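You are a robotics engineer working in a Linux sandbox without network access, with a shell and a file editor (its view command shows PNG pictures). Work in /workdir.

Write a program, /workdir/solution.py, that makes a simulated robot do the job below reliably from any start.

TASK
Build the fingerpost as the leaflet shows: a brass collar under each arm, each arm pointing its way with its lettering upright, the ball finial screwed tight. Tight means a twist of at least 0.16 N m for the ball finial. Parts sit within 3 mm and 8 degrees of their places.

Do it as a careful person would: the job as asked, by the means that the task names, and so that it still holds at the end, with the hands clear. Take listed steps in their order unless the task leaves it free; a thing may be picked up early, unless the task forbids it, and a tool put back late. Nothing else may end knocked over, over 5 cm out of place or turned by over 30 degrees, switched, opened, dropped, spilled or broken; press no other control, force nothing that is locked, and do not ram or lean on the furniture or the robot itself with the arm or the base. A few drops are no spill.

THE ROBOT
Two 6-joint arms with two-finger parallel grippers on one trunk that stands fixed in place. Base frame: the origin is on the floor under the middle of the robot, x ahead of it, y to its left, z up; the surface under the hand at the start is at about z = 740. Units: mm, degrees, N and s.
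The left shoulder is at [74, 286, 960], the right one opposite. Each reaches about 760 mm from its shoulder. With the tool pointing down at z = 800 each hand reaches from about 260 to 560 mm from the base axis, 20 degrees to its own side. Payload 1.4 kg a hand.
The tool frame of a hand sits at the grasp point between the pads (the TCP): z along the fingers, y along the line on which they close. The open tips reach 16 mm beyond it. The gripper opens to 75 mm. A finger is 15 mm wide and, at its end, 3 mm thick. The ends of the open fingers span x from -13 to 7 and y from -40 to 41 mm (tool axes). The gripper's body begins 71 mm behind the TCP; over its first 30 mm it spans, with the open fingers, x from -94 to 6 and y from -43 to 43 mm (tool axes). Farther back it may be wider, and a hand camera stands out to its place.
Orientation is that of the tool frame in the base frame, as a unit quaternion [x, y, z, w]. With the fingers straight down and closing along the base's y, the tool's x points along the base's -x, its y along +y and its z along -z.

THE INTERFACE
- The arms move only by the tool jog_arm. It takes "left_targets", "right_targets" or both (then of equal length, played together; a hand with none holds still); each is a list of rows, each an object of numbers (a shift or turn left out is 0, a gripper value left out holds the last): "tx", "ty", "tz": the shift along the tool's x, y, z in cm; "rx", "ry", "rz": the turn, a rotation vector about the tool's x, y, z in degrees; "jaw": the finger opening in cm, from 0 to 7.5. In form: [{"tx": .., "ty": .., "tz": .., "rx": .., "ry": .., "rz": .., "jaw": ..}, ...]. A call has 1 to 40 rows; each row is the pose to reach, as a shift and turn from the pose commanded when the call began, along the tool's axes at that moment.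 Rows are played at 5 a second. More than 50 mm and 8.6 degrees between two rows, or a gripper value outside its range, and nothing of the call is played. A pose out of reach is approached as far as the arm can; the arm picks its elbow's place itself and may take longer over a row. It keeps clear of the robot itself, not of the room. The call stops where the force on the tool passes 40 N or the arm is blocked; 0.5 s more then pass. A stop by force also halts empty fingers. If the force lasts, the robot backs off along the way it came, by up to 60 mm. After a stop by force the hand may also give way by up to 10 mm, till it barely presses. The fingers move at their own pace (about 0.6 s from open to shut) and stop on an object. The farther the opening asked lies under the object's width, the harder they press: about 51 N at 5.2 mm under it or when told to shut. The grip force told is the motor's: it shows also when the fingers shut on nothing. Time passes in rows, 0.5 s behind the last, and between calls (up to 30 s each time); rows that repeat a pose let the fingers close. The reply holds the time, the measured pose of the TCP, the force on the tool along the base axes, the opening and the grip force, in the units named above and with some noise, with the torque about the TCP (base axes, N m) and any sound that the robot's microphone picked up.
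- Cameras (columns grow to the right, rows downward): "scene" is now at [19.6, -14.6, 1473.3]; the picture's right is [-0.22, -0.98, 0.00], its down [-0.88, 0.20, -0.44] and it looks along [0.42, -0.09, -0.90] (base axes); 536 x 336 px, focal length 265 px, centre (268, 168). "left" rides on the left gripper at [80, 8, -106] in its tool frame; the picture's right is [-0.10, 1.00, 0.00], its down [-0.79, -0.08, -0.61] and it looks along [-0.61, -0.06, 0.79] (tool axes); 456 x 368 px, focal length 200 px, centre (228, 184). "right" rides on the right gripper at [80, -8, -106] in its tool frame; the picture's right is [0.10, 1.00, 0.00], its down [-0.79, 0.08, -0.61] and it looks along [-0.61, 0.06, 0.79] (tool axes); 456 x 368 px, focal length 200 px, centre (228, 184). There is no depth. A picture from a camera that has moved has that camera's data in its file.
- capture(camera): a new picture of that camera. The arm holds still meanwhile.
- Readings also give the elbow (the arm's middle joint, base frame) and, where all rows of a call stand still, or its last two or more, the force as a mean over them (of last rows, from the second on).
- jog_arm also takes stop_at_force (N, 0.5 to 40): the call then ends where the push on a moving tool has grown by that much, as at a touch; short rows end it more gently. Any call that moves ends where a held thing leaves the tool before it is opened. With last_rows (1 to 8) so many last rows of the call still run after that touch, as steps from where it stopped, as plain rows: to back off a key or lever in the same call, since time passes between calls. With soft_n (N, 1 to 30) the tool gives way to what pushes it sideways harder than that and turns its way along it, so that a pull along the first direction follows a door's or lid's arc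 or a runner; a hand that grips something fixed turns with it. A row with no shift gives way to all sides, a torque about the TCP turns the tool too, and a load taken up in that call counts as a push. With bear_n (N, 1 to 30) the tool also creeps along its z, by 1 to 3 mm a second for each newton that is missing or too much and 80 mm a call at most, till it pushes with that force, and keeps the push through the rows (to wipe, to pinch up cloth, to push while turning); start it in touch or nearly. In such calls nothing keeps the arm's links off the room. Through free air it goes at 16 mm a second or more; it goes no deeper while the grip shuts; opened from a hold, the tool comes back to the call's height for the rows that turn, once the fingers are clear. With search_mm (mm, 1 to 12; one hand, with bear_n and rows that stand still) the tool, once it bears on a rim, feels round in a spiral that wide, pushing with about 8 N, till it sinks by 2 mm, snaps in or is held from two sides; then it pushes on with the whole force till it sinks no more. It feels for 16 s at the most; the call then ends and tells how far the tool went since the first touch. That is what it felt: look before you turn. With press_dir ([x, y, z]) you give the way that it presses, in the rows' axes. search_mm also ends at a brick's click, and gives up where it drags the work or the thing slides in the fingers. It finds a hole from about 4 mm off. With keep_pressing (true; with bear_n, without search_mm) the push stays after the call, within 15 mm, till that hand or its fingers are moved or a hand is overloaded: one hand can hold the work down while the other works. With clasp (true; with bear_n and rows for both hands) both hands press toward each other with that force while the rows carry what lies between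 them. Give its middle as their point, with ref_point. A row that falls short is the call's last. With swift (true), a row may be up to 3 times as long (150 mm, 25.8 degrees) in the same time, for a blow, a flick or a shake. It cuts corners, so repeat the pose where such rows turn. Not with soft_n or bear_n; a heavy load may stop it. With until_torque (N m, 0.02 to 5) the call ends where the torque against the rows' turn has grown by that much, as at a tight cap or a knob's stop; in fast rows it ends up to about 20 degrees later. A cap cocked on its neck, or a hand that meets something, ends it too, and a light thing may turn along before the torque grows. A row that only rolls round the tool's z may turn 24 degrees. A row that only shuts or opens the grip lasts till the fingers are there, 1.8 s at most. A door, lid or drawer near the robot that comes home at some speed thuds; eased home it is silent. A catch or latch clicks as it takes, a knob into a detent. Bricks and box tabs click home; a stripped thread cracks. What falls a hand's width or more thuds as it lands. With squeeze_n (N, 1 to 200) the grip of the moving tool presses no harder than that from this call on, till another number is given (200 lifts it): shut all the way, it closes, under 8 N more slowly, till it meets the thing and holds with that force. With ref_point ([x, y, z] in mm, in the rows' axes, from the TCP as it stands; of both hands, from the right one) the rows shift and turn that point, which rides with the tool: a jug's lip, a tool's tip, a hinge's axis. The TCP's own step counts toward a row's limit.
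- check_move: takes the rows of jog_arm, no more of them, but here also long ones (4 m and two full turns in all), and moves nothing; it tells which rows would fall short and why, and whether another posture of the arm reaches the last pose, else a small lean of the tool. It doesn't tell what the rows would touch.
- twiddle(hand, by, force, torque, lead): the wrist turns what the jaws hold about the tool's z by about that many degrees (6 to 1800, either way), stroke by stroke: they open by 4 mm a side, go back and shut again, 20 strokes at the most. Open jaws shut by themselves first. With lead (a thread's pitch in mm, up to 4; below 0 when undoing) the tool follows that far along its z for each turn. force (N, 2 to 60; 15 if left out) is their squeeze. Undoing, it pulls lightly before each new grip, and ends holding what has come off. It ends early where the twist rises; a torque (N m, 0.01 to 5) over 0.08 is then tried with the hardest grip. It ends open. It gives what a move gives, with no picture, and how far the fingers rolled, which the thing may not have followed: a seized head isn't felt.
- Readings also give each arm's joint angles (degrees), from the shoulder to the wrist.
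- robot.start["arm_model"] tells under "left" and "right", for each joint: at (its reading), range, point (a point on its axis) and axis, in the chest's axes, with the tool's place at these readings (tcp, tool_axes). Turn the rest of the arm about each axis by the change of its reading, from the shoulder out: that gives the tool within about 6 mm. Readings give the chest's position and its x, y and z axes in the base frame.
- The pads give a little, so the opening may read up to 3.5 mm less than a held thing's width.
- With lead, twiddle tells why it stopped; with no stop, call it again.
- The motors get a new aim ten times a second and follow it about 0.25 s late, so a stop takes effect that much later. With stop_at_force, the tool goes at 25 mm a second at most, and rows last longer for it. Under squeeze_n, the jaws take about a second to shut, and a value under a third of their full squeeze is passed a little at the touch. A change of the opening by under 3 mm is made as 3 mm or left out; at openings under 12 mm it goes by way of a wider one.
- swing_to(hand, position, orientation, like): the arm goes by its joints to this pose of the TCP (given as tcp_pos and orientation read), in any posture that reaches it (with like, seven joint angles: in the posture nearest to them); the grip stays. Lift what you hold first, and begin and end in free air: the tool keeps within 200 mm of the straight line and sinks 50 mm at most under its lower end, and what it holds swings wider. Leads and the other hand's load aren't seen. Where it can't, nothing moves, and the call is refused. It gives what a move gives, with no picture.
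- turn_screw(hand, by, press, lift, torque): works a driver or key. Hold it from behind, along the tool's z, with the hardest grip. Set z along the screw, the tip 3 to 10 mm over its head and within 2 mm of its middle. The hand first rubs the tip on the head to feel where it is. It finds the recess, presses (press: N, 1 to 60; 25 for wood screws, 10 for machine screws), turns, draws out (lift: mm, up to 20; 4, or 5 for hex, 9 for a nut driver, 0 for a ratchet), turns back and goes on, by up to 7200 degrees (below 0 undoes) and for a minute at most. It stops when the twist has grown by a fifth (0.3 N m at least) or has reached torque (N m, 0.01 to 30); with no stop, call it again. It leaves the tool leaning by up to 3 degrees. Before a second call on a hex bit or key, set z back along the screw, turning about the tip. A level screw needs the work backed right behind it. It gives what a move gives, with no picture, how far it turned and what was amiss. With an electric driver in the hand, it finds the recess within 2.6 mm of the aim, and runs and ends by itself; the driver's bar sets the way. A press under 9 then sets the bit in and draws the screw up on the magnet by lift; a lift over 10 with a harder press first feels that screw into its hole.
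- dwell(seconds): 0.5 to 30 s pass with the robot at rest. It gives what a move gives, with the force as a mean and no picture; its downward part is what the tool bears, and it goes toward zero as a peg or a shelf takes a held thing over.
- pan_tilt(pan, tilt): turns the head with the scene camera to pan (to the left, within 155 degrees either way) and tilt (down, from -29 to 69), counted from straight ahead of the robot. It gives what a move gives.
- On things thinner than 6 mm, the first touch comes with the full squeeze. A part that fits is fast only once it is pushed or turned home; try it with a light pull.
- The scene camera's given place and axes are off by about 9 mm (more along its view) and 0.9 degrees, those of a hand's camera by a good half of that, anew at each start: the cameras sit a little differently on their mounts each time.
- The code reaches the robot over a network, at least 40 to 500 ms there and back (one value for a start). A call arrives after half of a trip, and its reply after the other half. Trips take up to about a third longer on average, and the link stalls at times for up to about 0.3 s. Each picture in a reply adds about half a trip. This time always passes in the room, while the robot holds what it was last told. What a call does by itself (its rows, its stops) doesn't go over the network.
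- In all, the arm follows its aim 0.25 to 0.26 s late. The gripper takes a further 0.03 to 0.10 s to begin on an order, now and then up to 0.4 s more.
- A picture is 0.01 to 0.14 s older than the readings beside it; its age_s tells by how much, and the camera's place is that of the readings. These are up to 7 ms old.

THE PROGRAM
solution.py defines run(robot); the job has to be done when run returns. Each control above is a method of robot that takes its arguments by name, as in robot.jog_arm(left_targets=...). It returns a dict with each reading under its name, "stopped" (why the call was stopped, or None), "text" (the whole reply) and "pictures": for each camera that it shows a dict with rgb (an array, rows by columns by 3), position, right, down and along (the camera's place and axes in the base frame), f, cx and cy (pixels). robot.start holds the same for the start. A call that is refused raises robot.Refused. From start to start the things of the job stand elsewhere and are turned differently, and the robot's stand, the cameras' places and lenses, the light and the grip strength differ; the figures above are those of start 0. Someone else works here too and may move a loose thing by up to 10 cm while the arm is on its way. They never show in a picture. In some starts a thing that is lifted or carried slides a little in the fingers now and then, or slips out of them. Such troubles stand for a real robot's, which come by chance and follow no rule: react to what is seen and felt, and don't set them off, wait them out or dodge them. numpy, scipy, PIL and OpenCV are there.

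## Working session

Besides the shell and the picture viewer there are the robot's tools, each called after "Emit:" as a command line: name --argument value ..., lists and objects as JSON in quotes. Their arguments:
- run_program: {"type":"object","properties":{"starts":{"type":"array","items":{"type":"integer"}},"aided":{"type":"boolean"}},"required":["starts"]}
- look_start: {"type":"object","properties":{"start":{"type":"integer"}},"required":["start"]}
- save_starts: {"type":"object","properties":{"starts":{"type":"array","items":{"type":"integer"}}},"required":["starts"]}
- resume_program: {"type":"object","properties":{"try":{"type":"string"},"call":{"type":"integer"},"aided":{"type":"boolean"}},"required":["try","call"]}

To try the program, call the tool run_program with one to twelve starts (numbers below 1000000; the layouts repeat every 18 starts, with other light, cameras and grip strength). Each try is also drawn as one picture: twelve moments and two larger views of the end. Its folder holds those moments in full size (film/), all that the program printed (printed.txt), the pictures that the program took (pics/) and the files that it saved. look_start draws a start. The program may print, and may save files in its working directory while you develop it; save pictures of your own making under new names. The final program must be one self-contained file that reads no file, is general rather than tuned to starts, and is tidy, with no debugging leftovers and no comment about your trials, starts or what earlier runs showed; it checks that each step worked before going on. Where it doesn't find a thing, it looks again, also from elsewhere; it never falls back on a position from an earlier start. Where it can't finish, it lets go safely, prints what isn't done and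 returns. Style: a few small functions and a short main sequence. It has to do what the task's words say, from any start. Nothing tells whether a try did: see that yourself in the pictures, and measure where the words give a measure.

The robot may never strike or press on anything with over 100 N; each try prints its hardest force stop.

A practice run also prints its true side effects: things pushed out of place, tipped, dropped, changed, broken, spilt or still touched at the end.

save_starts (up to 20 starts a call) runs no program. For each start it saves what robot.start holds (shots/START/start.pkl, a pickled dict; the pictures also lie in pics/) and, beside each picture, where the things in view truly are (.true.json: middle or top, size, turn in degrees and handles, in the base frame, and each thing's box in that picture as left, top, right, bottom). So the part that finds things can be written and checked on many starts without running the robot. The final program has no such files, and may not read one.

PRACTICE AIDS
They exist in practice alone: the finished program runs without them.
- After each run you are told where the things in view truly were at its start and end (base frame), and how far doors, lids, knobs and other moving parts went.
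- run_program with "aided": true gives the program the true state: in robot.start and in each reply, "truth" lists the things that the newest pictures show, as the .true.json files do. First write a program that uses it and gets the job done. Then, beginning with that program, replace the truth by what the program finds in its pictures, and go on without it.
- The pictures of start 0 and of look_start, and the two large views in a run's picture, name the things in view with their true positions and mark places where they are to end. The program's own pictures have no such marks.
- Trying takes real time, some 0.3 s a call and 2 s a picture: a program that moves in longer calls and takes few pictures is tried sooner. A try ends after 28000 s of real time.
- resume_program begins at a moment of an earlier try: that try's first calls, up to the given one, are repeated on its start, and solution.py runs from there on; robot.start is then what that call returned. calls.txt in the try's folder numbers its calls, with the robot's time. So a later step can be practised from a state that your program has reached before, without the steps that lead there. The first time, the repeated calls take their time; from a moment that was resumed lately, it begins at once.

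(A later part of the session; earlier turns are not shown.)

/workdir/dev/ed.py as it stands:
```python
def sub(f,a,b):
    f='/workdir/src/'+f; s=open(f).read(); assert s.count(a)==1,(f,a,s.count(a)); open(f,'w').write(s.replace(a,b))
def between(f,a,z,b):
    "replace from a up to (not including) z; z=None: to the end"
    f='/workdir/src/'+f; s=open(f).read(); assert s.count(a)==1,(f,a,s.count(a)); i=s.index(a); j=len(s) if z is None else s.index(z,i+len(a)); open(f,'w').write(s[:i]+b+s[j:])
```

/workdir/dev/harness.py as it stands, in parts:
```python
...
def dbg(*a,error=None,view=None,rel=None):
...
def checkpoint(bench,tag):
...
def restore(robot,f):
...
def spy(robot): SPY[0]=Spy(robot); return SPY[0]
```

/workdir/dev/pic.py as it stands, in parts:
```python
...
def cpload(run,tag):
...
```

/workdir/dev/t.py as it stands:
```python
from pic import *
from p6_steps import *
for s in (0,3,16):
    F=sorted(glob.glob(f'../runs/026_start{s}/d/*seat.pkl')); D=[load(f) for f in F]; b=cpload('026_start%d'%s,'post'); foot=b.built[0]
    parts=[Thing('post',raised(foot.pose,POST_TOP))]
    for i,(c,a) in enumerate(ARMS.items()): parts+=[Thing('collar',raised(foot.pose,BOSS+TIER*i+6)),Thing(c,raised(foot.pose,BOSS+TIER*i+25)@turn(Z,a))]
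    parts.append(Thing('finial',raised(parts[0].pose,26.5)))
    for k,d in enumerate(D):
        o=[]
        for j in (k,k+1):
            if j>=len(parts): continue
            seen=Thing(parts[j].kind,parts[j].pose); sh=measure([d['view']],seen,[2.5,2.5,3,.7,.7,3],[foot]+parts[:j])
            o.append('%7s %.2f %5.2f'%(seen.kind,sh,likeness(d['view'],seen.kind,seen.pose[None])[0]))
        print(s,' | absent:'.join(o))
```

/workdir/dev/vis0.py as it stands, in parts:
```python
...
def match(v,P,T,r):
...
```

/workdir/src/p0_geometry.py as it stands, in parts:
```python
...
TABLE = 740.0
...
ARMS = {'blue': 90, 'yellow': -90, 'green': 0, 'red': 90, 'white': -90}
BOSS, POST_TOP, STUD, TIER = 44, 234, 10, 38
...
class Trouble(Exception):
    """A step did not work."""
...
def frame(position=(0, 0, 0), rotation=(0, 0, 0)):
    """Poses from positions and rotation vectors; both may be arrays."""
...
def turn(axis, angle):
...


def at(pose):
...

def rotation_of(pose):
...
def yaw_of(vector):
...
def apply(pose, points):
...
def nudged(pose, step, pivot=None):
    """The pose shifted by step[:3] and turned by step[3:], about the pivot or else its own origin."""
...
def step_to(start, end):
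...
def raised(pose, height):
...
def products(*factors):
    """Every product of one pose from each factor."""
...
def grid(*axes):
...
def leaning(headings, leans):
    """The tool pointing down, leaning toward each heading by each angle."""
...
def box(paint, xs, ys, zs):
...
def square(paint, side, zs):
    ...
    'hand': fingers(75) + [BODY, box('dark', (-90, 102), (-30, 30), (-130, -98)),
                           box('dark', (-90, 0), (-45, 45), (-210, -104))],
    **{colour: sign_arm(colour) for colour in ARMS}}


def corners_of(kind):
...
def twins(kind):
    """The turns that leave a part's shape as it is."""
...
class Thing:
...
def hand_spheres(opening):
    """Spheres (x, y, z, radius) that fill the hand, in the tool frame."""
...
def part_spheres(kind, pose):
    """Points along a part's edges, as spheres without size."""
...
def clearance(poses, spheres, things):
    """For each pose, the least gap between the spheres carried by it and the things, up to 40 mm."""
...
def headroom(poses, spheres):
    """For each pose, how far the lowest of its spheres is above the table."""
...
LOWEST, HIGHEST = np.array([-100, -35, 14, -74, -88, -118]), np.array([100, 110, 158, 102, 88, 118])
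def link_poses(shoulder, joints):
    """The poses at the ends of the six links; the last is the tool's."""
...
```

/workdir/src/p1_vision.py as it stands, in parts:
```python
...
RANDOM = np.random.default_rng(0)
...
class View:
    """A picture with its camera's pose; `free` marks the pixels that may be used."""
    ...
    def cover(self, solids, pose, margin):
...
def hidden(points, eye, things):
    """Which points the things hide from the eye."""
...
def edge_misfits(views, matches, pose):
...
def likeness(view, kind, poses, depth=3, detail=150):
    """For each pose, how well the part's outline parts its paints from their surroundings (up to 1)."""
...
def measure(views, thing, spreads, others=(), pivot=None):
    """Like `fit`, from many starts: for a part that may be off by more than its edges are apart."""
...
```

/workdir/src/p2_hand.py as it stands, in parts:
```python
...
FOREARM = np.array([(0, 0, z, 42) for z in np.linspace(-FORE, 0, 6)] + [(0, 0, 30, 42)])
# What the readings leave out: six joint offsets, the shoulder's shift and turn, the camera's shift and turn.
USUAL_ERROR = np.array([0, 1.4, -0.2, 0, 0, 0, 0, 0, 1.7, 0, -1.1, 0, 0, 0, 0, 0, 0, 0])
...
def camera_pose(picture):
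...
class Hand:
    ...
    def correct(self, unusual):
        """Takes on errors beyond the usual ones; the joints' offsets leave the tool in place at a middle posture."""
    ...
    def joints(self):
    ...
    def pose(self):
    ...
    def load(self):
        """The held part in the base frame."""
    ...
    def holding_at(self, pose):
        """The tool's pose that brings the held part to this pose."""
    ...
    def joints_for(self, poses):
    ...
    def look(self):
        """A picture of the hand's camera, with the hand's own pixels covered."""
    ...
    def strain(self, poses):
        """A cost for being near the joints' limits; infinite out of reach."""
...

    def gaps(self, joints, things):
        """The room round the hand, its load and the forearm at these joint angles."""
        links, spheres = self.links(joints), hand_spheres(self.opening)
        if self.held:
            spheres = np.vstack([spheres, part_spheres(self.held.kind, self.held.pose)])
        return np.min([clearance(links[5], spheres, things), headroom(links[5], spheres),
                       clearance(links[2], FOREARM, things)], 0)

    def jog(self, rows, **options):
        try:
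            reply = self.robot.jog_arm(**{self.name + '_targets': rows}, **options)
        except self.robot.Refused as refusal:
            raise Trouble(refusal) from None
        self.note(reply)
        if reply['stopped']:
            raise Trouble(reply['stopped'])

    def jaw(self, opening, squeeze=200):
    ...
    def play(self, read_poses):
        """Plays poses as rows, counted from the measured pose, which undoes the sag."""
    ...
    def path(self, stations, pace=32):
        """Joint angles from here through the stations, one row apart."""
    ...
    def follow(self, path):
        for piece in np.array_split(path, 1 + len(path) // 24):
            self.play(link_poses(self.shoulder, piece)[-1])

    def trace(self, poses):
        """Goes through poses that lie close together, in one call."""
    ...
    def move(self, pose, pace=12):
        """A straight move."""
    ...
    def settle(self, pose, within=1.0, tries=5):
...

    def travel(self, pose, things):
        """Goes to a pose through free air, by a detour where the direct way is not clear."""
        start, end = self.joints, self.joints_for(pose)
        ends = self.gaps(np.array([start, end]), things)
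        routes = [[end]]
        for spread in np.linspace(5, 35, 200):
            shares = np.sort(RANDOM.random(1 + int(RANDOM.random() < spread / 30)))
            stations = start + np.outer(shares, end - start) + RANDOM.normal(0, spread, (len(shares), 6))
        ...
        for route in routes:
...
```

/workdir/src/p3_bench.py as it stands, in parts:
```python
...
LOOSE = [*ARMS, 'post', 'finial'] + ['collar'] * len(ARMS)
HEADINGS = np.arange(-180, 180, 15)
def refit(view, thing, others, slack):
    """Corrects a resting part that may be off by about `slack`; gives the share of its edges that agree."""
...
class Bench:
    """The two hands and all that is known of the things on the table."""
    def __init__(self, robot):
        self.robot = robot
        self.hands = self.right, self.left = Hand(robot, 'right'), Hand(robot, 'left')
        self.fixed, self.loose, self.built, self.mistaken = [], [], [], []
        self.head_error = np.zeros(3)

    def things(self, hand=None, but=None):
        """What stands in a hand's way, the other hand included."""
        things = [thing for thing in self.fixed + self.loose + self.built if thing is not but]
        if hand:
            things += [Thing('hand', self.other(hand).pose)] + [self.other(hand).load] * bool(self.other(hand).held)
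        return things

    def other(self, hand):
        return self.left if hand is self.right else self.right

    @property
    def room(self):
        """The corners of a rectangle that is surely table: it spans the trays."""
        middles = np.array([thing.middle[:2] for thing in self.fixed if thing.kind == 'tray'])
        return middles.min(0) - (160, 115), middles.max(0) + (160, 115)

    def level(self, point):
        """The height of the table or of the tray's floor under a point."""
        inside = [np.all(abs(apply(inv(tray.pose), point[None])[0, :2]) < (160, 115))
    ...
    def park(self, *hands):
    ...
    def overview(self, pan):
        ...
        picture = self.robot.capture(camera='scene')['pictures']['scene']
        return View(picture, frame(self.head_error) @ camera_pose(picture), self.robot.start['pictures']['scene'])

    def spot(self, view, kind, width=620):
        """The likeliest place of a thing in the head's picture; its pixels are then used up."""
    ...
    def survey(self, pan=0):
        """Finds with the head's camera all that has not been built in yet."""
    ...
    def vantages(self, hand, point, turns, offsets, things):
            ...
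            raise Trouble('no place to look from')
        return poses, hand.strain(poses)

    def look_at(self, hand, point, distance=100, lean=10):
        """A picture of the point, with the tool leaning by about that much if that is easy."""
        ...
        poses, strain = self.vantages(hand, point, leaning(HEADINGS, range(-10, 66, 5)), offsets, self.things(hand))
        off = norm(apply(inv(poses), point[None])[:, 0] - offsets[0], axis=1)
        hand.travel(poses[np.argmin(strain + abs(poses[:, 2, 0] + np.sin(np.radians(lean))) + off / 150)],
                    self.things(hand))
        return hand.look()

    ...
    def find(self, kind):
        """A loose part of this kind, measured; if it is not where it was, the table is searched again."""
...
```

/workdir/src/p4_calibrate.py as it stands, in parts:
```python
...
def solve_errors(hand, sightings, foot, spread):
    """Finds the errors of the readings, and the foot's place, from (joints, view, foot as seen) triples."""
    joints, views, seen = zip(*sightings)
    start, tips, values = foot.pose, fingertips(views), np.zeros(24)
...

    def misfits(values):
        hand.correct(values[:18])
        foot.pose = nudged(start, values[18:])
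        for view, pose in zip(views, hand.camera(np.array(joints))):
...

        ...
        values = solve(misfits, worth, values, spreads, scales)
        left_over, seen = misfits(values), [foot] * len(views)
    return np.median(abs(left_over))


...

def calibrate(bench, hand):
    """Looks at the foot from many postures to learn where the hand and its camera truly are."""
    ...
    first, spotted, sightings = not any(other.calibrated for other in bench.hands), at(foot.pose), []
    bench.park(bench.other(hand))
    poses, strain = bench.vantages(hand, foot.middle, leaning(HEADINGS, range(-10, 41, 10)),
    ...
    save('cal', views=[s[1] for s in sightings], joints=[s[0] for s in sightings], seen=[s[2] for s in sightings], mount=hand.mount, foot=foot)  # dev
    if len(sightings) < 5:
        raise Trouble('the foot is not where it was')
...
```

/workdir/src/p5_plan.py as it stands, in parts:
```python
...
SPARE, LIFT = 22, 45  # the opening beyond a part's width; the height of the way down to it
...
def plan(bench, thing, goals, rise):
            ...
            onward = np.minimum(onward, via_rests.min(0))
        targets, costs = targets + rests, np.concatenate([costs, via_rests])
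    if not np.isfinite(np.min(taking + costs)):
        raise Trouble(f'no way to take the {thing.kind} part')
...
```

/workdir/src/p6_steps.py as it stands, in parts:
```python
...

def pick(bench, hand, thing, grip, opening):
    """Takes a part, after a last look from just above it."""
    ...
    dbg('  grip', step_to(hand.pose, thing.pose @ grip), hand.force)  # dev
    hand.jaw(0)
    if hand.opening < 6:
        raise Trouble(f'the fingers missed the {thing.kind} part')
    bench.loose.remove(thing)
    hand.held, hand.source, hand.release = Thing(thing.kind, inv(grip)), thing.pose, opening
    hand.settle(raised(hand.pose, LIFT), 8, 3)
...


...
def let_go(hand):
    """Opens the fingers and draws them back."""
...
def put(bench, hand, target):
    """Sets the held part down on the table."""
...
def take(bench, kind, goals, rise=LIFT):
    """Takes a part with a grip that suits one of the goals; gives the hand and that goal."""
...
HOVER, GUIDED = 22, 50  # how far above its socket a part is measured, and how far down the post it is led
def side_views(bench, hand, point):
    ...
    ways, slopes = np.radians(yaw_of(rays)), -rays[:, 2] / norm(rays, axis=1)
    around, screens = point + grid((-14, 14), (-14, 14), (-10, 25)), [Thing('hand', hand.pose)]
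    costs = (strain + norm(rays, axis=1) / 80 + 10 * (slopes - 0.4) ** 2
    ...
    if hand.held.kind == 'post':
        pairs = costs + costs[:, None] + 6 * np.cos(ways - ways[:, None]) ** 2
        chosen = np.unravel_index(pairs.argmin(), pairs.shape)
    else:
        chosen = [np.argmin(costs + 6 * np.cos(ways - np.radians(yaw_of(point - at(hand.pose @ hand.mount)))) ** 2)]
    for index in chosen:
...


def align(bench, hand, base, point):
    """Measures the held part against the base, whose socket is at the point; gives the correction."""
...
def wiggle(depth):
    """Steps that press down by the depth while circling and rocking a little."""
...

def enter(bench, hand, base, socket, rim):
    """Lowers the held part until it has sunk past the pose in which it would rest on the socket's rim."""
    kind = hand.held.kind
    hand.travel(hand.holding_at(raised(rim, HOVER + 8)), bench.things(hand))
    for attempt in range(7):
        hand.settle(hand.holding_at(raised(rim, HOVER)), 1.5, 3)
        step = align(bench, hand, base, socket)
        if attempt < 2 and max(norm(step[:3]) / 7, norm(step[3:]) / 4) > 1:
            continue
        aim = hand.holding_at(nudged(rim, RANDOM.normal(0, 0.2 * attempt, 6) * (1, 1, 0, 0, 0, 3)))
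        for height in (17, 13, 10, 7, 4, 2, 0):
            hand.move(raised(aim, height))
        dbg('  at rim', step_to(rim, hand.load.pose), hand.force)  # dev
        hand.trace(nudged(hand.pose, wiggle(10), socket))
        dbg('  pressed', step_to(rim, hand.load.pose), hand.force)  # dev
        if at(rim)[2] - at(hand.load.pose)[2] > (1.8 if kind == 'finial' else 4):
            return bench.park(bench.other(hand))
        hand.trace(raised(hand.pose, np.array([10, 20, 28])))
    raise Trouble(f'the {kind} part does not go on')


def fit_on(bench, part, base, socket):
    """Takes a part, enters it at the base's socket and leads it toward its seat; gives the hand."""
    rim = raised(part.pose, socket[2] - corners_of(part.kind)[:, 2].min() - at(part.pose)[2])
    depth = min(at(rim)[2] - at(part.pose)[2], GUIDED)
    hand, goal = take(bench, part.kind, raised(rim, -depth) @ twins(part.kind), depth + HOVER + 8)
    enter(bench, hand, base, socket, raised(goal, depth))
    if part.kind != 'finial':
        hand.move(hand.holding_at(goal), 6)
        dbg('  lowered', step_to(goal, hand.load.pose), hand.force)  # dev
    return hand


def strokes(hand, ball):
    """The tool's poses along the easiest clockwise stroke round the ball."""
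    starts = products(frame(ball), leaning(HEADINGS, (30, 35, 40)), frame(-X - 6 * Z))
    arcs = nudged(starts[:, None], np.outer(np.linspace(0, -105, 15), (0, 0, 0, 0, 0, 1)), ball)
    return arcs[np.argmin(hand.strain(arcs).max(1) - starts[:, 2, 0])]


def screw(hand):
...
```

```bash
cd /workdir; cp -r src /tmp/src_bak1; python - <<'E'
import sys; sys.path.insert(0,'dev')
from ed import *
sub('p0_geometry.py',"""                           box('dark', (-90, 0), (-45, 45), (-210, -104))],
""","""                           box('dark', (-90, 0), (-45, 45), (-210, -104))],
    'forearm': [square('white', 70, (-250, 50))],
    'stand': [box('dark', (-150, 150), (-420, 420), (600, 920))],
""")
# ---- hand
sub('p2_hand.py',"""# What the readings""","""LEVERS = np.array([8, 8, 6, 4, 3, 2.5])  # about how far the hand goes for a degree of each joint
# What the readings""")
between('p2_hand.py',"    def gaps(self","    def jog(",'''    def gaps(self, joints, things, above=0):
        """The room round the hand, its load and the forearm at these joint angles, over a level above the table."""
        links, spheres = self.links(joints), hand_spheres(self.opening)
        if self.held:
            spheres = np.vstack([spheres, part_spheres(self.held.kind, self.held.pose)])
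        return np.min([clearance(links[5], spheres, things), headroom(links[5], spheres) - above,
                       clearance(links[2], FOREARM, things)], 0)

''')
sub('p2_hand.py',"""            self.play(link_poses(self.shoulder, piece)[-1])
""","""            poses = link_poses(self.shoulder, piece)[-1]
            self.play(poses)
            if norm(step_to(self.read_pose, poses[-1]) * (1, 1, 1, 3, 3, 3)) > 35:
                raise Trouble(f'the {self.name} arm falls short')
""")
between('p2_hand.py',"    def travel(",None,'''    def route(self, end, things, margin):
        """Stations on a free way to the joint angles `end`, or None: two trees grow toward each other."""
        ends = np.array([self.joints, end])
        spare = self.gaps(ends, things, margin)

        def reach(start, aim):
            way = np.linspace(start, aim, int(norm((aim - start) * LEVERS) / 12) + 2)
            wanted = (spare + norm((way[:, None] - ends) * LEVERS, axis=2) / 12).min(1)
            blocked = self.gaps(way, things, margin) < np.minimum(wanted - 2, margin)
            return way[max(blocked.argmax() - 2, 0)] if blocked.any() else aim

        trees, aim = ([[ends[0]]], [[end]]), end
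        for attempt in range(250):
            for tree in trees[::(-1) ** attempt]:
                branch = min(tree, key=lambda branch: norm((branch[-1] - aim) * LEVERS))
                aim = reach(branch[-1], aim)
                tree.append(branch + [aim])
            if np.array_equal(trees[0][-1][-1], trees[1][-1][-1]):
                break
            aim = ends[0] + RANDOM.random() * (end - ends[0]) + RANDOM.normal(0, 8 + attempt / 6, 6)
            aim = np.clip(aim, LOWEST + 8, HIGHEST - 8)
        else:
            return None
        ahead, stations = trees[0][-1][1:] + trees[1][-1][-2::-1], [ends[0]]
        while ahead:
            skip = next((i for i in range(len(ahead) - 1, 0, -1) if reach(stations[-1], ahead[i]) is ahead[i]), 0)
            stations, ahead = stations + [ahead[skip]], ahead[skip + 1:]
        dbg('    route', margin, attempt, len(stations) - 1, spare) if attempt else 0  # dev
        return stations[1:]

    def travel(self, pose, things):
        """Goes to a pose through free air."""
        for margin in (25, 15, 9):
            stations = self.route(self.joints_for(pose), things, margin)
            if stations:
                return self.follow(self.path(stations))
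        raise Trouble(f'no free way for the {self.name} arm')
''')
# ---- bench
between('p3_bench.py',"        self.head_error = np.zeros(3)","    def other(",'''        self.head_error, self.retrying = np.zeros(3), False

    def things(self, hand=None, but=None):
        """What stands in a hand's way, the other arm included."""
        things = [thing for thing in self.fixed + self.loose + self.built if thing is not but]
        if hand:
            other = self.other(hand)
            things += [Thing('hand', other.pose), Thing('forearm', other.links(other.joints)[2])]
            things += [other.load] if other.held else []
        return things + [Thing('stand', np.eye(4))]

''')
sub('p3_bench.py',"""        return poses, hand.strain(poses)
""","""        return poses, hand.strain(poses) + self.retrying * RANDOM.random(len(poses)) / 2
""")
between('p3_bench.py',"        off = norm(apply(inv(poses)","        return hand.look()",'''        costs = (strain + abs(poses[:, 2, 0] + np.sin(np.radians(lean)))
                 + norm(apply(inv(poses), point[None])[:, 0] - offsets[0], axis=1) / 150
                 + 2 * hidden(at(poses @ hand.mount), point, self.built))
        hand.travel(poses[costs.argmin()], self.things(hand))
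''')
sub('p3_bench.py',"""        self.mistaken = []
        raise Trouble(f'no {kind} part in sight')
""","""        self.mistaken = []
        raise Trouble(f'no {kind} part in sight')

    def follow_foot(self):
        \"\"\"Finds the foot anew, from afar and then from near; what is built on it goes along.\"\"\"
        foot = self.built[0]

        def move_to(pose):
            motion = pose @ inv(foot.pose)
            for thing in self.built:
                thing.pose = motion @ thing.pose

        view = self.overview(0)
        spotted = self.spot(view, 'foot')
        if 25 < norm(at(spotted.pose) - at(foot.pose)) < 150:
            move_to(min(spotted.pose @ twins('foot'), key=lambda pose: norm(rotation_of(pose @ inv(foot.pose)))))
        seen, view = Thing('foot', foot.pose), self.look_at(self.right, foot.middle, 100, 30)
        share = refit(view, seen, self.built[1:], 10)
        dbg('follow foot', round(share, 2), step_to(foot.pose, seen.pose), error=seen, view=view)  # dev
        move_to(nudged(foot.pose, step_to(foot.pose, seen.pose) * (1, 1, 0, 0, 0, 1)))
""")
# ---- calibration
sub('p4_calibrate.py',"""    \"\"\"Finds the errors of the readings, and the foot's place, from (joints, view, foot as seen) triples.\"\"\"
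""","""    \"\"\"Finds the readings' errors and the foot's place from (joints, view, foot as seen); tells if they agree.\"\"\"
""")
sub('p4_calibrate.py',"""    return np.median(abs(left_over))
""","""    worst = max(np.median(abs(edge_misfits([view], [match], foot.pose))) for view, match in zip(views, matches))
    dbg('calibrated', hand.name, 'worst %.2f' % worst, 'chi %.1f' % norm(values / spreads), hand.error, error=foot)  # dev
    return worst < 1.2 and norm(values / spreads) < 8
""")
sub('p4_calibrate.py',"""        left_over, seen = misfits(values), [foot] * len(views)
""","""        misfits(values)
        seen = [foot] * len(views)
""")
between('p4_calibrate.py',"def calibrate(","    bench.park(bench.other",'''def calibrate(bench, hand, foot, spread):
    """Looks at the foot from many postures to learn where the hand and its camera truly are."""
    sightings = []
''')
between('p4_calibrate.py',"    if len(sightings) < 5:",None,'''    if len(sightings) < 5 or not solve_errors(hand, sightings, foot, spread):
        raise Trouble('the pictures of the foot do not agree')
    hand.calibrated = True
    plates = sum(likeness(view, 'foot', foot.pose @ twins('foot')) for _, view, _ in sightings)
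    foot.pose = foot.pose @ twins('foot')[np.argmax(plates)]


def get_bearings(bench):
    """Calibrates both hands and the head on the foot, and finds all the parts."""
    bench.fixed = []
    bench.survey()
    foot = bench.loose[0]
    for hand, spread in zip(bench.hands, (15, 2)):
        calibrate(bench, hand, foot, spread)
    bench.head_error += at(foot.pose) - at(bench.spot(bench.overview(0), 'foot').pose)
    dbg('head error', bench.head_error)  # dev
    if norm(bench.head_error) > 50:
        bench.head_error = np.zeros(3)
        raise Trouble('the foot has moved')
    bench.fixed = []
    bench.survey()
''')
sub('p5_plan.py',"""        targets, costs = targets + rests, np.concatenate([costs, via_rests])
""","""        far = norm(at(np.array(rests)) - at(thing.pose), axis=1) / 300
        targets, costs = targets + rests, np.concatenate([costs, via_rests + far[:, None, None]])
""")
# ---- steps
between('p6_steps.py',"def pick(","    hand.jaw(0)\n",'''def approach(bench, hand, thing, grip, opening):
    """Brings the open fingers round a part, after a last look from just above it."""
    bench.park(bench.other(hand))
    hand.travel(raised(thing.pose @ grip, LIFT), bench.things(hand))
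    hand.release = opening
    hand.jaw(opening)
    hand.settle(raised(thing.pose @ grip, LIFT - 10), 3)
    seen, view = Thing(thing.kind, thing.pose), hand.look()
    share = measure([view], seen, [3.5, 3.5, 1, 0.5, 0.5, 2], bench.built, at(thing.pose @ grip))
    dbg('pregrasp', thing.kind, round(share, 2), 'like %.2f' % likeness(view, thing.kind, seen.pose[None])[0], step_to(thing.pose, seen.pose), error=seen, view=view)  # dev
    if share < 0.5:
        raise Trouble(f'the {thing.kind} part is not where it was')
    thing.pose = seen.pose
    hand.settle(raised(thing.pose @ grip, 16), 1.5)
    hand.settle(thing.pose @ grip, 1, 3)
    dbg('  grip', step_to(hand.pose, thing.pose @ grip), hand.force)  # dev


def pick(bench, hand, thing, grip, opening):
    approach(bench, hand, thing, grip, opening)
''')
sub('p6_steps.py',"hand.held, hand.source, hand.release = Thing(thing.kind, inv(grip)), thing.pose, opening","hand.held, hand.source = Thing(thing.kind, inv(grip)), thing.pose")
between('p6_steps.py',"    around, screens = point","        pairs = costs",'''    eyes, own_eye, screens = point - rays, at(hand.pose @ hand.mount), [Thing('hand', hand.pose), hand.load]
    around = point + grid((-14, 14), (-14, 14), (-10, 10))
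    costs = (strain + norm(rays, axis=1) / 80 + 10 * (slopes - 0.4) ** 2
             + 4 * np.mean([hidden(eyes, spot, screens) for spot in around], 0))
    if hand.held.kind == 'post' or hidden(point - grid([0], [0], (0, 10, 20)), own_eye, [hand.load]).mean() > 0.5:
''')
sub('p6_steps.py',"np.radians(yaw_of(point - at(hand.pose @ hand.mount)))) ** 2)]","np.radians(yaw_of(point - own_eye))) ** 2)]")
between('p6_steps.py',"def enter(",None,'''def enter(bench, hand, base, socket, rim):
    """Lowers the held part until it has sunk past the pose in which it would rest on the socket's rim."""
    kind = hand.held.kind
    hover = 12 if kind == 'finial' else HOVER  # a finial that has caught lifts the post with it
    hand.travel(hand.holding_at(raised(rim, HOVER + 8)), bench.things(hand))
    presses = 0
    for attempt in range(7):
        hand.settle(hand.holding_at(raised(rim, hover)), 1.5, 3)
        step = align(bench, hand, base, socket)
        if attempt < 2 and max(norm(step[:3]) / 7, norm(step[3:]) / 4) > 1:
            continue
        aim = hand.holding_at(nudged(rim, RANDOM.normal(0, 0.25 * presses, 6) * (1, 1, 0, 0, 0, 3)))
        for height in (17, 13, 10, 7, 4, 2, 0)[2 * (hover < HOVER):]:
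            hand.move(raised(aim, height))
        dbg('  at rim', step_to(rim, hand.load.pose), hand.force)  # dev
        hand.source = None if kind == 'finial' else hand.source
        hand.trace(nudged(hand.pose, wiggle(10), socket))
        dbg('  pressed', step_to(rim, hand.load.pose), hand.force)  # dev
        if at(rim)[2] - at(hand.load.pose)[2] > (1.8 - 0.4 * presses if kind == 'finial' else 4):
            hand.source = None
            return bench.park(bench.other(hand))
        presses += 1
        hand.trace(raised(hand.pose, np.linspace(0, hover + 4, 4)[1:]))
    raise Trouble(f'the {kind} part does not go on')


def fit_on(bench, part):
    """Takes a part, enters it at its socket and leads it toward its seat; gives the hand."""
    index, height = {'post': (0, BOSS), 'finial': (-1, POST_TOP + STUD)}.get(part.kind, (1, POST_TOP))
    base, socket = bench.built[index], at(bench.built[0].pose) + height * Z
    rim = raised(part.pose, socket[2] - corners_of(part.kind)[:, 2].min() - at(part.pose)[2])
    depth = min(at(rim)[2] - at(part.pose)[2], GUIDED)
    hand, goal = take(bench, part.kind, raised(rim, -depth) @ twins(part.kind), depth + HOVER + 8)
    enter(bench, hand, base, socket, raised(goal, depth))
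    if part.kind != 'finial':
        hand.move(hand.holding_at(goal), 6)
        dbg('  lowered', step_to(goal, hand.load.pose), hand.force)  # dev
    return hand


def sits(bench, part):
    """Tells by looks from the side whether the part is on the fingerpost, in its place."""
    for hand in sorted(bench.hands, key=lambda hand: norm(at(hand.pose) - at(part.pose))):
        seen, view = Thing(part.kind, part.pose), bench.look_at(hand, at(part.pose), 70, 50)
        share = measure([view], seen, [2.5, 2.5, 3, 0.7, 0.7, 3], bench.built)
        looks = 0.25 if part.kind == 'post' else likeness(view, part.kind, seen.pose[None])[0]
        dbg('  seat', part.kind, round(share, 2), round(looks, 2), step_to(part.pose, seen.pose), error=seen, view=view)  # dev
        if share + looks > 0.85:
            return True
    return False


# ---------------------------------------------------------------- screwing the finial on

STROKE, PITCH, SQUEEZE = 105, 1, 23  # at this squeeze the fingers slip at about twice the twist asked for


def clockwise(pose, ball, angle):
    return nudged(pose, np.outer(np.linspace(0, -angle, 15), (0, 0, 0, 0, 0, 1)), ball)


def easiest_arc(hand, ball):
    """The tool's poses along the easiest stroke round the ball."""
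    starts = products(frame(ball), leaning(HEADINGS, (30, 35, 40)), frame(-X - 6 * Z))
    arcs = clockwise(starts[:, None], ball, STROKE)
    return arcs[np.argmin(hand.strain(arcs).max(1) - starts[:, 2, 0])]


def stroke(hand, arc, grip=True):
    """Goes back to the arc's start with open fingers, grips and turns; gives the twist at its end."""
    hand.jaw(hand.release)
    hand.trace(arc[np.argmin(norm(step_to(hand.pose, arc)[:, 3:], axis=1))::-1])
    hand.settle(arc[0], 1.5, 3)
    if grip:
        hand.jaw(0, SQUEEZE)
        if hand.opening < 24:
            raise Trouble('the finial is not on the stud')
    hand.trace(arc[1:])
    dbg('  stroke', hand.opening, hand.moment.round(2).tolist(), hand.force, step_to(arc[-1], hand.pose))  # dev
    return hand.moment[2]


def screw(hand, ball, seat):
    """Turns the finial down until, in two strokes running, its twist is well over what the job asks."""
    arc = easiest_arc(hand, ball)
    twists = [stroke(hand, arc, grip=False)]
    for count in range(1, 36):
        sunk = np.clip(ball[2] - seat[2], 0, count * PITCH * STROKE / 360)
        twists.append(stroke(hand, raised(arc, -sunk)))
        if count > 1 and min(twists[-2:]) > np.median(twists[:-2]) + 0.2:
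            return
    raise Trouble('the finial does not get tight')
''')
open('src/p7_main.py','w').write('''from p6_steps import *
# ---------------------------------------------------------------- the steps of the leaflet

def place_foot(bench):
    """Sets the foot where both hands reach the top of the post."""
    foot = next(thing for thing in bench.loose if thing.kind == 'foot')
    ideal = np.array([max(385, bench.room[0][0] + 60), 0, TABLE])
    places = frame(ideal + grid(range(0, 41, 10), range(-80, 81, 10), [0]))
    room = clearance(places, part_spheres('foot', np.eye(4)) + (0, 0, 0, 20), bench.things(but=foot))
    best = places[np.argmax(np.minimum(room, 15) - norm(at(places) - ideal, axis=1) / 3)]
    put(bench, *take(bench, 'foot', best @ twins('foot')))
    foot = bench.find('foot')
    if norm(at(foot.pose) - at(best)) > 20:
        raise Trouble('the foot is not where it was put')
    bench.loose.remove(foot)
    bench.built.append(foot)


def add_part(bench, kind, height, way=0):
    """Fits the post, a collar or an arm; after a trouble it may have slid to its place already."""
    part = Thing(kind, raised(bench.built[0].pose, height) @ turn(Z, way))
    if not (bench.retrying and sits(bench, part)):
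        let_go(fit_on(bench, part))
        if not sits(bench, part):
            raise Trouble(f'the {kind} part is not in its place')
    bench.count_in(part)


def add_finial(bench):
    finial = Thing('finial', raised(bench.built[0].pose, POST_TOP + 26.5))
    if bench.retrying and sits(bench, finial):
        hand, seen = bench.right, Thing('finial', raised(finial.pose, 3))
        approach(bench, hand, seen, inv(seen.pose) @ easiest_arc(hand, at(seen.pose))[0], 32 + SPARE)
        ball = at(seen.pose)
    else:
        hand = fit_on(bench, finial)
        ball = at(hand.load.pose)
        rest = (yaw_of(hand.pose[:3, 2]) - yaw_of(easiest_arc(hand, ball)[-1, :3, 2]) + 180) % 360 - 180
        hand.trace(clockwise(hand.pose, ball, np.clip(rest, 10, STROKE)))
        hand.held = None
    screw(hand, ball, at(finial.pose))
    let_go(hand)
    if not sits(bench, finial):
        raise Trouble('the finial is not in its place')
    bench.count_in(finial)


def leaflet():
    """The steps in their order: a name, a function and its arguments."""
    steps = [('find the parts', get_bearings), ('place the foot', place_foot),
             ('fit the post', add_part, 'post', POST_TOP)]
    for tier, (colour, way) in enumerate(ARMS.items()):
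        steps += [(f'fit the collar under the {colour} arm', add_part, 'collar', BOSS + TIER * tier + 6),
                  (f'fit the {colour} arm', add_part, colour, BOSS + TIER * tier + 25, way)]
    return steps + [('screw the finial tight', add_finial), ('move the hands clear', Bench.park)]


# ---------------------------------------------------------------- the main sequence

def free_hands(bench):
    """After a trouble: a part still in the fingers goes back to where it lay, and the hands back off."""
    for hand in bench.hands:
        if hand.held:
            hand.jaw(0)
        close = hand.gaps(hand.joints[None], bench.things(hand))[0] < 20
        if hand.held and hand.opening > 6 and hand.source is not None:
            hand.move(raised(hand.pose, 30 * close))
            bench.park(bench.other(hand))
            put(bench, hand, hand.source)
        elif hand.held or close:
            let_go(hand)


def insist(bench, name, step, *arguments):
    """Does a step; after a trouble it looks at everything anew and tries again. Tells whether it is done."""
    for attempt in range(6):
        bench.retrying = attempt > 0
        try:
            if bench.retrying:
                free_hands(bench)
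                if bench.built:
                    bench.follow_foot()
                bench.survey()
            step(bench, *arguments)
            return True
        except Trouble as trouble:
            dbg('TROUBLE', name, trouble)  # dev
            print(f'{name}: {trouble}')
    return False


def withdraw(bench):
    """Lets go of what is still held and moves the hands clear, as far as that can be done."""
    for action in (free_hands, free_hands, Bench.park):
        try:
            action(bench)
        except Trouble as trouble:
            print(f'while withdrawing: {trouble}')


def run(robot):
    bench, steps = Bench(robot), leaflet()
    bench, steps = dev_start(bench, steps)  # dev
    while steps and insist(bench, *steps[0]):
        steps.pop(0)
        checkpoint(bench, len(steps))  # dev
    if steps:
        withdraw(bench)
        print('Not done:', ', '.join(step[0] for step in steps))
    else:
        print('The fingerpost is built.')
''')
sub('p3_bench.py',"""    def follow_foot(self):""","""    def count_in(self, part):
        \"\"\"Notes that a part is built in; a search for it while it was missing may have left a false find.\"\"\"
        self.built.append(part)
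        if sum(thing.kind == part.kind for thing in self.loose + self.built) > LOOSE.count(part.kind):
            self.survey()

    def follow_foot(self):""")
s=open('dev/harness.py').read()
s+='''
RESUME=[None]
def dev_start(bench,steps):
    if RESUME[0]:
        f,n=RESUME[0]; return restore(bench.robot,'/workdir/runs/%s/cp_%s.pkl'%(f,n)),steps[len(steps)-n:]
    bench.robot=spy(bench.robot)
    for h in bench.hands: h.robot=bench.robot
    return bench,steps
builtins.dev_start=dev_start; builtins.checkpoint=checkpoint
'''
open('dev/harness.py','w').write(s)
E
cat > solution.py <<'E'
import sys; sys.path.insert(0,'/workdir/dev')
from harness import *
from p7_main import run
E
cat > dev/build.py <<'E'
import glob,re
out=[]
for f in sorted(glob.glob('/workdir/src/p[0-9]_*.py')):
    L=[l for l in open(f).read().rstrip('\n').split('\n') if not l.endswith('# dev') and not re.match(r'from p\d_',l)]
    out.append('\n'.join(L))
open('/workdir/dev/final.py','w').write('\n\n\n'.join(out)+'\n')
E
python dev/build.py; python -m pyflakes dev/final.py; wc dev/final.py; cat dev/tplan.py
```

```text
 1366  8021 67295 dev/final.py
from data import *
import builtins,time
builtins.dbg=lambda *a,**k:print('   ',*a)
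from p5_plan import *
def full(s,st,log):
    cap=log[0][3]; T=things_of(cap['truth'] if isinstance(cap['truth'],list) else cap['truth']['things'])
    b=Bench(Fake(st)); L=layout(s); cams=pickle.load(open('/workdir/dev/scenecams.pkl','rb'))
    v=View(cap['pictures']['scene'],cams[s],st['pictures']['scene'])
    b.fixed=[Thing('leaflet',search(v,'leaflet',(180,900),(-620,620),TABLE)[1])]+[t for t in T if t.kind=='tray']
    b.loose=[t for t in T if t.kind not in('tray','leaflet')]
    f=[t for t in b.loose if t.kind=='finial'][0]; f.pose=search(v,'finial',f.middle[0]+(-20,20),f.middle[1]+(-20,20),b.level(f.middle))[1]
    return b
if __name__=='__main__':
  for s,st,log in logs():
    if sys.argv[1:] and str(s) not in sys.argv[1:]: continue
    b=full(s,st,log); print('start',s,'leaflet',at(b.fixed[0].pose),yaw_of(b.fixed[0].pose[:3,0]).round())
    def go(kind,goals,rise,seat=None):
        if kind not in [t.kind for t in b.loose]: return
        t=min([t for t in b.loose if t.kind==kind],key=lambda t:abs(t.middle[1]))
        for k in range(4):
            t0=time.time()
            try: h,grip,w,target,fin=plan(b,t,goals,rise)
            except Trouble as e: print('   !!!!',e); target=goals[0]; break
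            t.pose=target
            if time.time()-t0>3: print('      %.0fs'%(time.time()-t0))
            if fin: break
        b.loose.remove(t); b.built.append(t); t.pose=target if seat is None else frame((0,0,seat-at(target)[2]))@target; return t
    foot=go('foot',products(frame((max(385,b.edge+60),0,TABLE)),twins('foot')),45)
    post=go('post',products(raised(foot.pose,POST_TOP),twins('post')),50)
    top=at(post.pose)[2]
    for i,(c,a) in enumerate(ARMS.items()):
        z=TABLE+BOSS+TIER*i
        r=max(z+6+3,top+6-55); go('collar',products(frame((0,0,r-TABLE))@foot.pose,twins('collar')),top+30-r,z+6)
        r=max(z+25+3,top+13-55); go(c,products(frame((0,0,r-TABLE))@foot.pose@turn(Z,a)),top+37-r,z+25)
    go('finial',products(raised(post.pose,32),twins('finial')),20)
python3.13: No module named pyflakes
```

```bash
cd /workdir; python - <<'E'
import sys; sys.path.insert(0,'dev')
from ed import *
sub('p3_bench.py',"""        self.fixed, self.loose, self.built, self.mistaken = [], [], [], []
""","""        self.fixed, self.loose, self.built = [], [], []
        self.due, self.mistaken = [], []  # the part that may be on the post by now; finds that proved false
""")
sub('p3_bench.py',"""            things += [other.load] if other.held else []
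""","""            things += ([other.load] if other.held else []) + ([] if hand.held else self.due)
""")
sub('p3_bench.py',"""        return View(picture, frame(self.head_error) @ camera_pose(picture), self.robot.start['pictures']['scene'])
""","""        view = View(picture, frame(self.head_error) @ camera_pose(picture), self.robot.start['pictures']['scene'])
        for leaflet in self.fixed[:1]:
            view.cover(SHAPES['leaflet'], leaflet.pose, 2)
        return view
""")
sub('p3_bench.py',"""        self.built.append(part)
        if sum(""","""        self.built, self.due = self.built + [part], []
        if sum(""")
sub('p3_bench.py',"""            for thing in self.built:
                thing.pose = motion""","""            for thing in self.built + self.due:
                thing.pose = motion""")
sub('p4_calibrate.py',"""    if len(sightings) < 5 or not solve_errors(hand, sightings, foot, spread):
        raise Trouble('the pictures of the foot do not agree')
    hand.calibrated = True
""","""    hand.calibrated = len(sightings) > 4 and solve_errors(hand, sightings, foot, spread)
    if not hand.calibrated:
        hand.correct(np.zeros(18))
        raise Trouble('the pictures of the foot do not agree')
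""")
sub('p7_main.py',"""    part = Thing(kind, raised(bench.built[0].pose, height) @ turn(Z, way))
""","""    part = bench.expect(kind, height, way)
""")
sub('p7_main.py',"""def add_part(bench, kind, height, way=0):""","""def add_part(bench, kind, height, way=0):""")
sub('p7_main.py',"""    finial = Thing('finial', raised(bench.built[0].pose, POST_TOP + 26.5))
""","""    finial = bench.expect('finial', POST_TOP + 26.5)
""")
sub('p3_bench.py',"""    def count_in(self, part):""","""    def expect(self, kind, height, way=0):
        \"\"\"The next part, in its place at this height over the foot and turned by `way` from it.\"\"\"
        self.due = [Thing(kind, raised(self.built[0].pose, height) @ turn(Z, way))]
        return self.due[0]

    def count_in(self, part):""")
E
cat > dev/troute.py <<'E'
from pic import *
import builtins,time
builtins.dbg=lambda *a,**k:print('   ',*a)
from p7_main import *
b=cpload('026_start16','green'); b.due=[]; b.retrying=False
h=b.left
red=[t for t in b.loose if t.kind=='red'][0]; b.loose.remove(red)
q0=np.array([40,62,53,82,14,-36.]); q1=np.array([-65,56,66,59,-17,93.])
P=h.links(q0)[-1]; h.held=Thing('red',inv(P)@red.pose); print(h.held.pose); h.opening=24
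h.read_pose=link_poses(h.shoulder,h.joints_for(raised(P,40)))[-1]
b.right.read_pose=b.right.shoulder @ turn(Z, -45) @ frame((310, 0, 25)) @ leaning(0, 12)[0]
end=h.joints_for(raised(h.links(q1)[-1],45))
for k in range(6):
  for m in (25,15,9):
    t=time.time(); r=h.route(end,b.things(h),m); print(m,'%.1fs'%(time.time()-t), r and (len(h.path(r)),[at(h.links(q)[-1]).round() for q in r]))
    if r: break
E
cd dev; OMP_NUM_THREADS=1 python troute.py
```

```text
[[ 0.9 -0.   0.3  4.5]
 [ 0.  -1.  -0.  -1.2]
 [ 0.3  0.  -0.9 10.3]
 [ 0.   0.   0.   1. ]]
        route 25 51 3 [19.4 15.4]
25 2.3s (47, [array([463., 110., 994.]), array([ 425., -164.,  969.]), array([329., -73., 802.])])
        route 25 113 5 [19.4 15.4]
25 5.4s (60, [array([393., 295., 841.]), array([418., 225., 851.]), array([ 637.,  112., 1014.]), array([ 424., -235., 1046.]), array([329., -73., 802.])])
        route 25 93 4 [19.4 15.4]
25 4.5s (69, [array([395., 414., 859.]), array([ 334.,  -75., 1426.]), array([268., -73., 985.]), array([329., -73., 802.])])
        route 25 102 3 [19.4 15.4]
25 3.1s (57, [array([ 467.,  484., 1133.]), array([ 406., -229., 1002.]), array([329., -73., 802.])])
        route 25 183 3 [19.4 15.4]
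25 9.7s (68, [array([ 337.,  228., 1478.]), array([ 324., -179.,  819.]), array([329., -73., 802.])])
        route 25 128 4 [19.4 15.4]
25 5.1s (58, [array([407., 167., 883.]), array([507., 104., 936.]), array([ 441., -142., 1239.]), array([329., -73., 802.])])
```

```bash
cd /workdir; python - <<'E'
import sys; sys.path.insert(0,'dev')
from ed import *
sub('p2_hand.py',"""                       clearance(links[2], FOREARM, things)], 0)""","""                       clearance(links[2], FOREARM, things), CEILING - at(links[5])[..., 2]], 0)""")
sub('p2_hand.py',"""LEVERS = ""","""CEILING = 1180  # nothing is carried higher
LEVERS = """)
E
cd dev; OMP_NUM_THREADS=1 python troute.py | tail -12
```

```text
        route 25 51 3 [19.4 15.4]
25 2.8s (47, [array([463., 110., 994.]), array([ 425., -164.,  969.]), array([329., -73., 802.])])
        route 25 113 5 [19.4 15.4]
25 4.3s (60, [array([393., 295., 841.]), array([418., 225., 851.]), array([ 637.,  112., 1014.]), array([ 424., -235., 1046.]), array([329., -73., 802.])])
        route 25 141 3 [19.4 15.4]
25 4.8s (52, [array([ 342., -137., 1131.]), array([268., -73., 985.]), array([329., -73., 802.])])
        route 25 123 4 [19.4 15.4]
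25 4.8s (51, [array([500., 425., 992.]), array([ 521., -195.,  874.]), array([386., -93., 851.]), array([329., -73., 802.])])
        route 25 78 4 [19.4 15.4]
25 5.0s (54, [array([411., 361., 930.]), array([ 602.,    3., 1109.]), array([ 310., -211.,  891.]), array([329., -73., 802.])])
        route 25 139 4 [19.4 15.4]
25 6.6s (52, [array([ 562.,  161., 1015.]), array([ 340., -195., 1120.]), array([ 314., -140.,  841.]), array([329., -73., 802.])])
```

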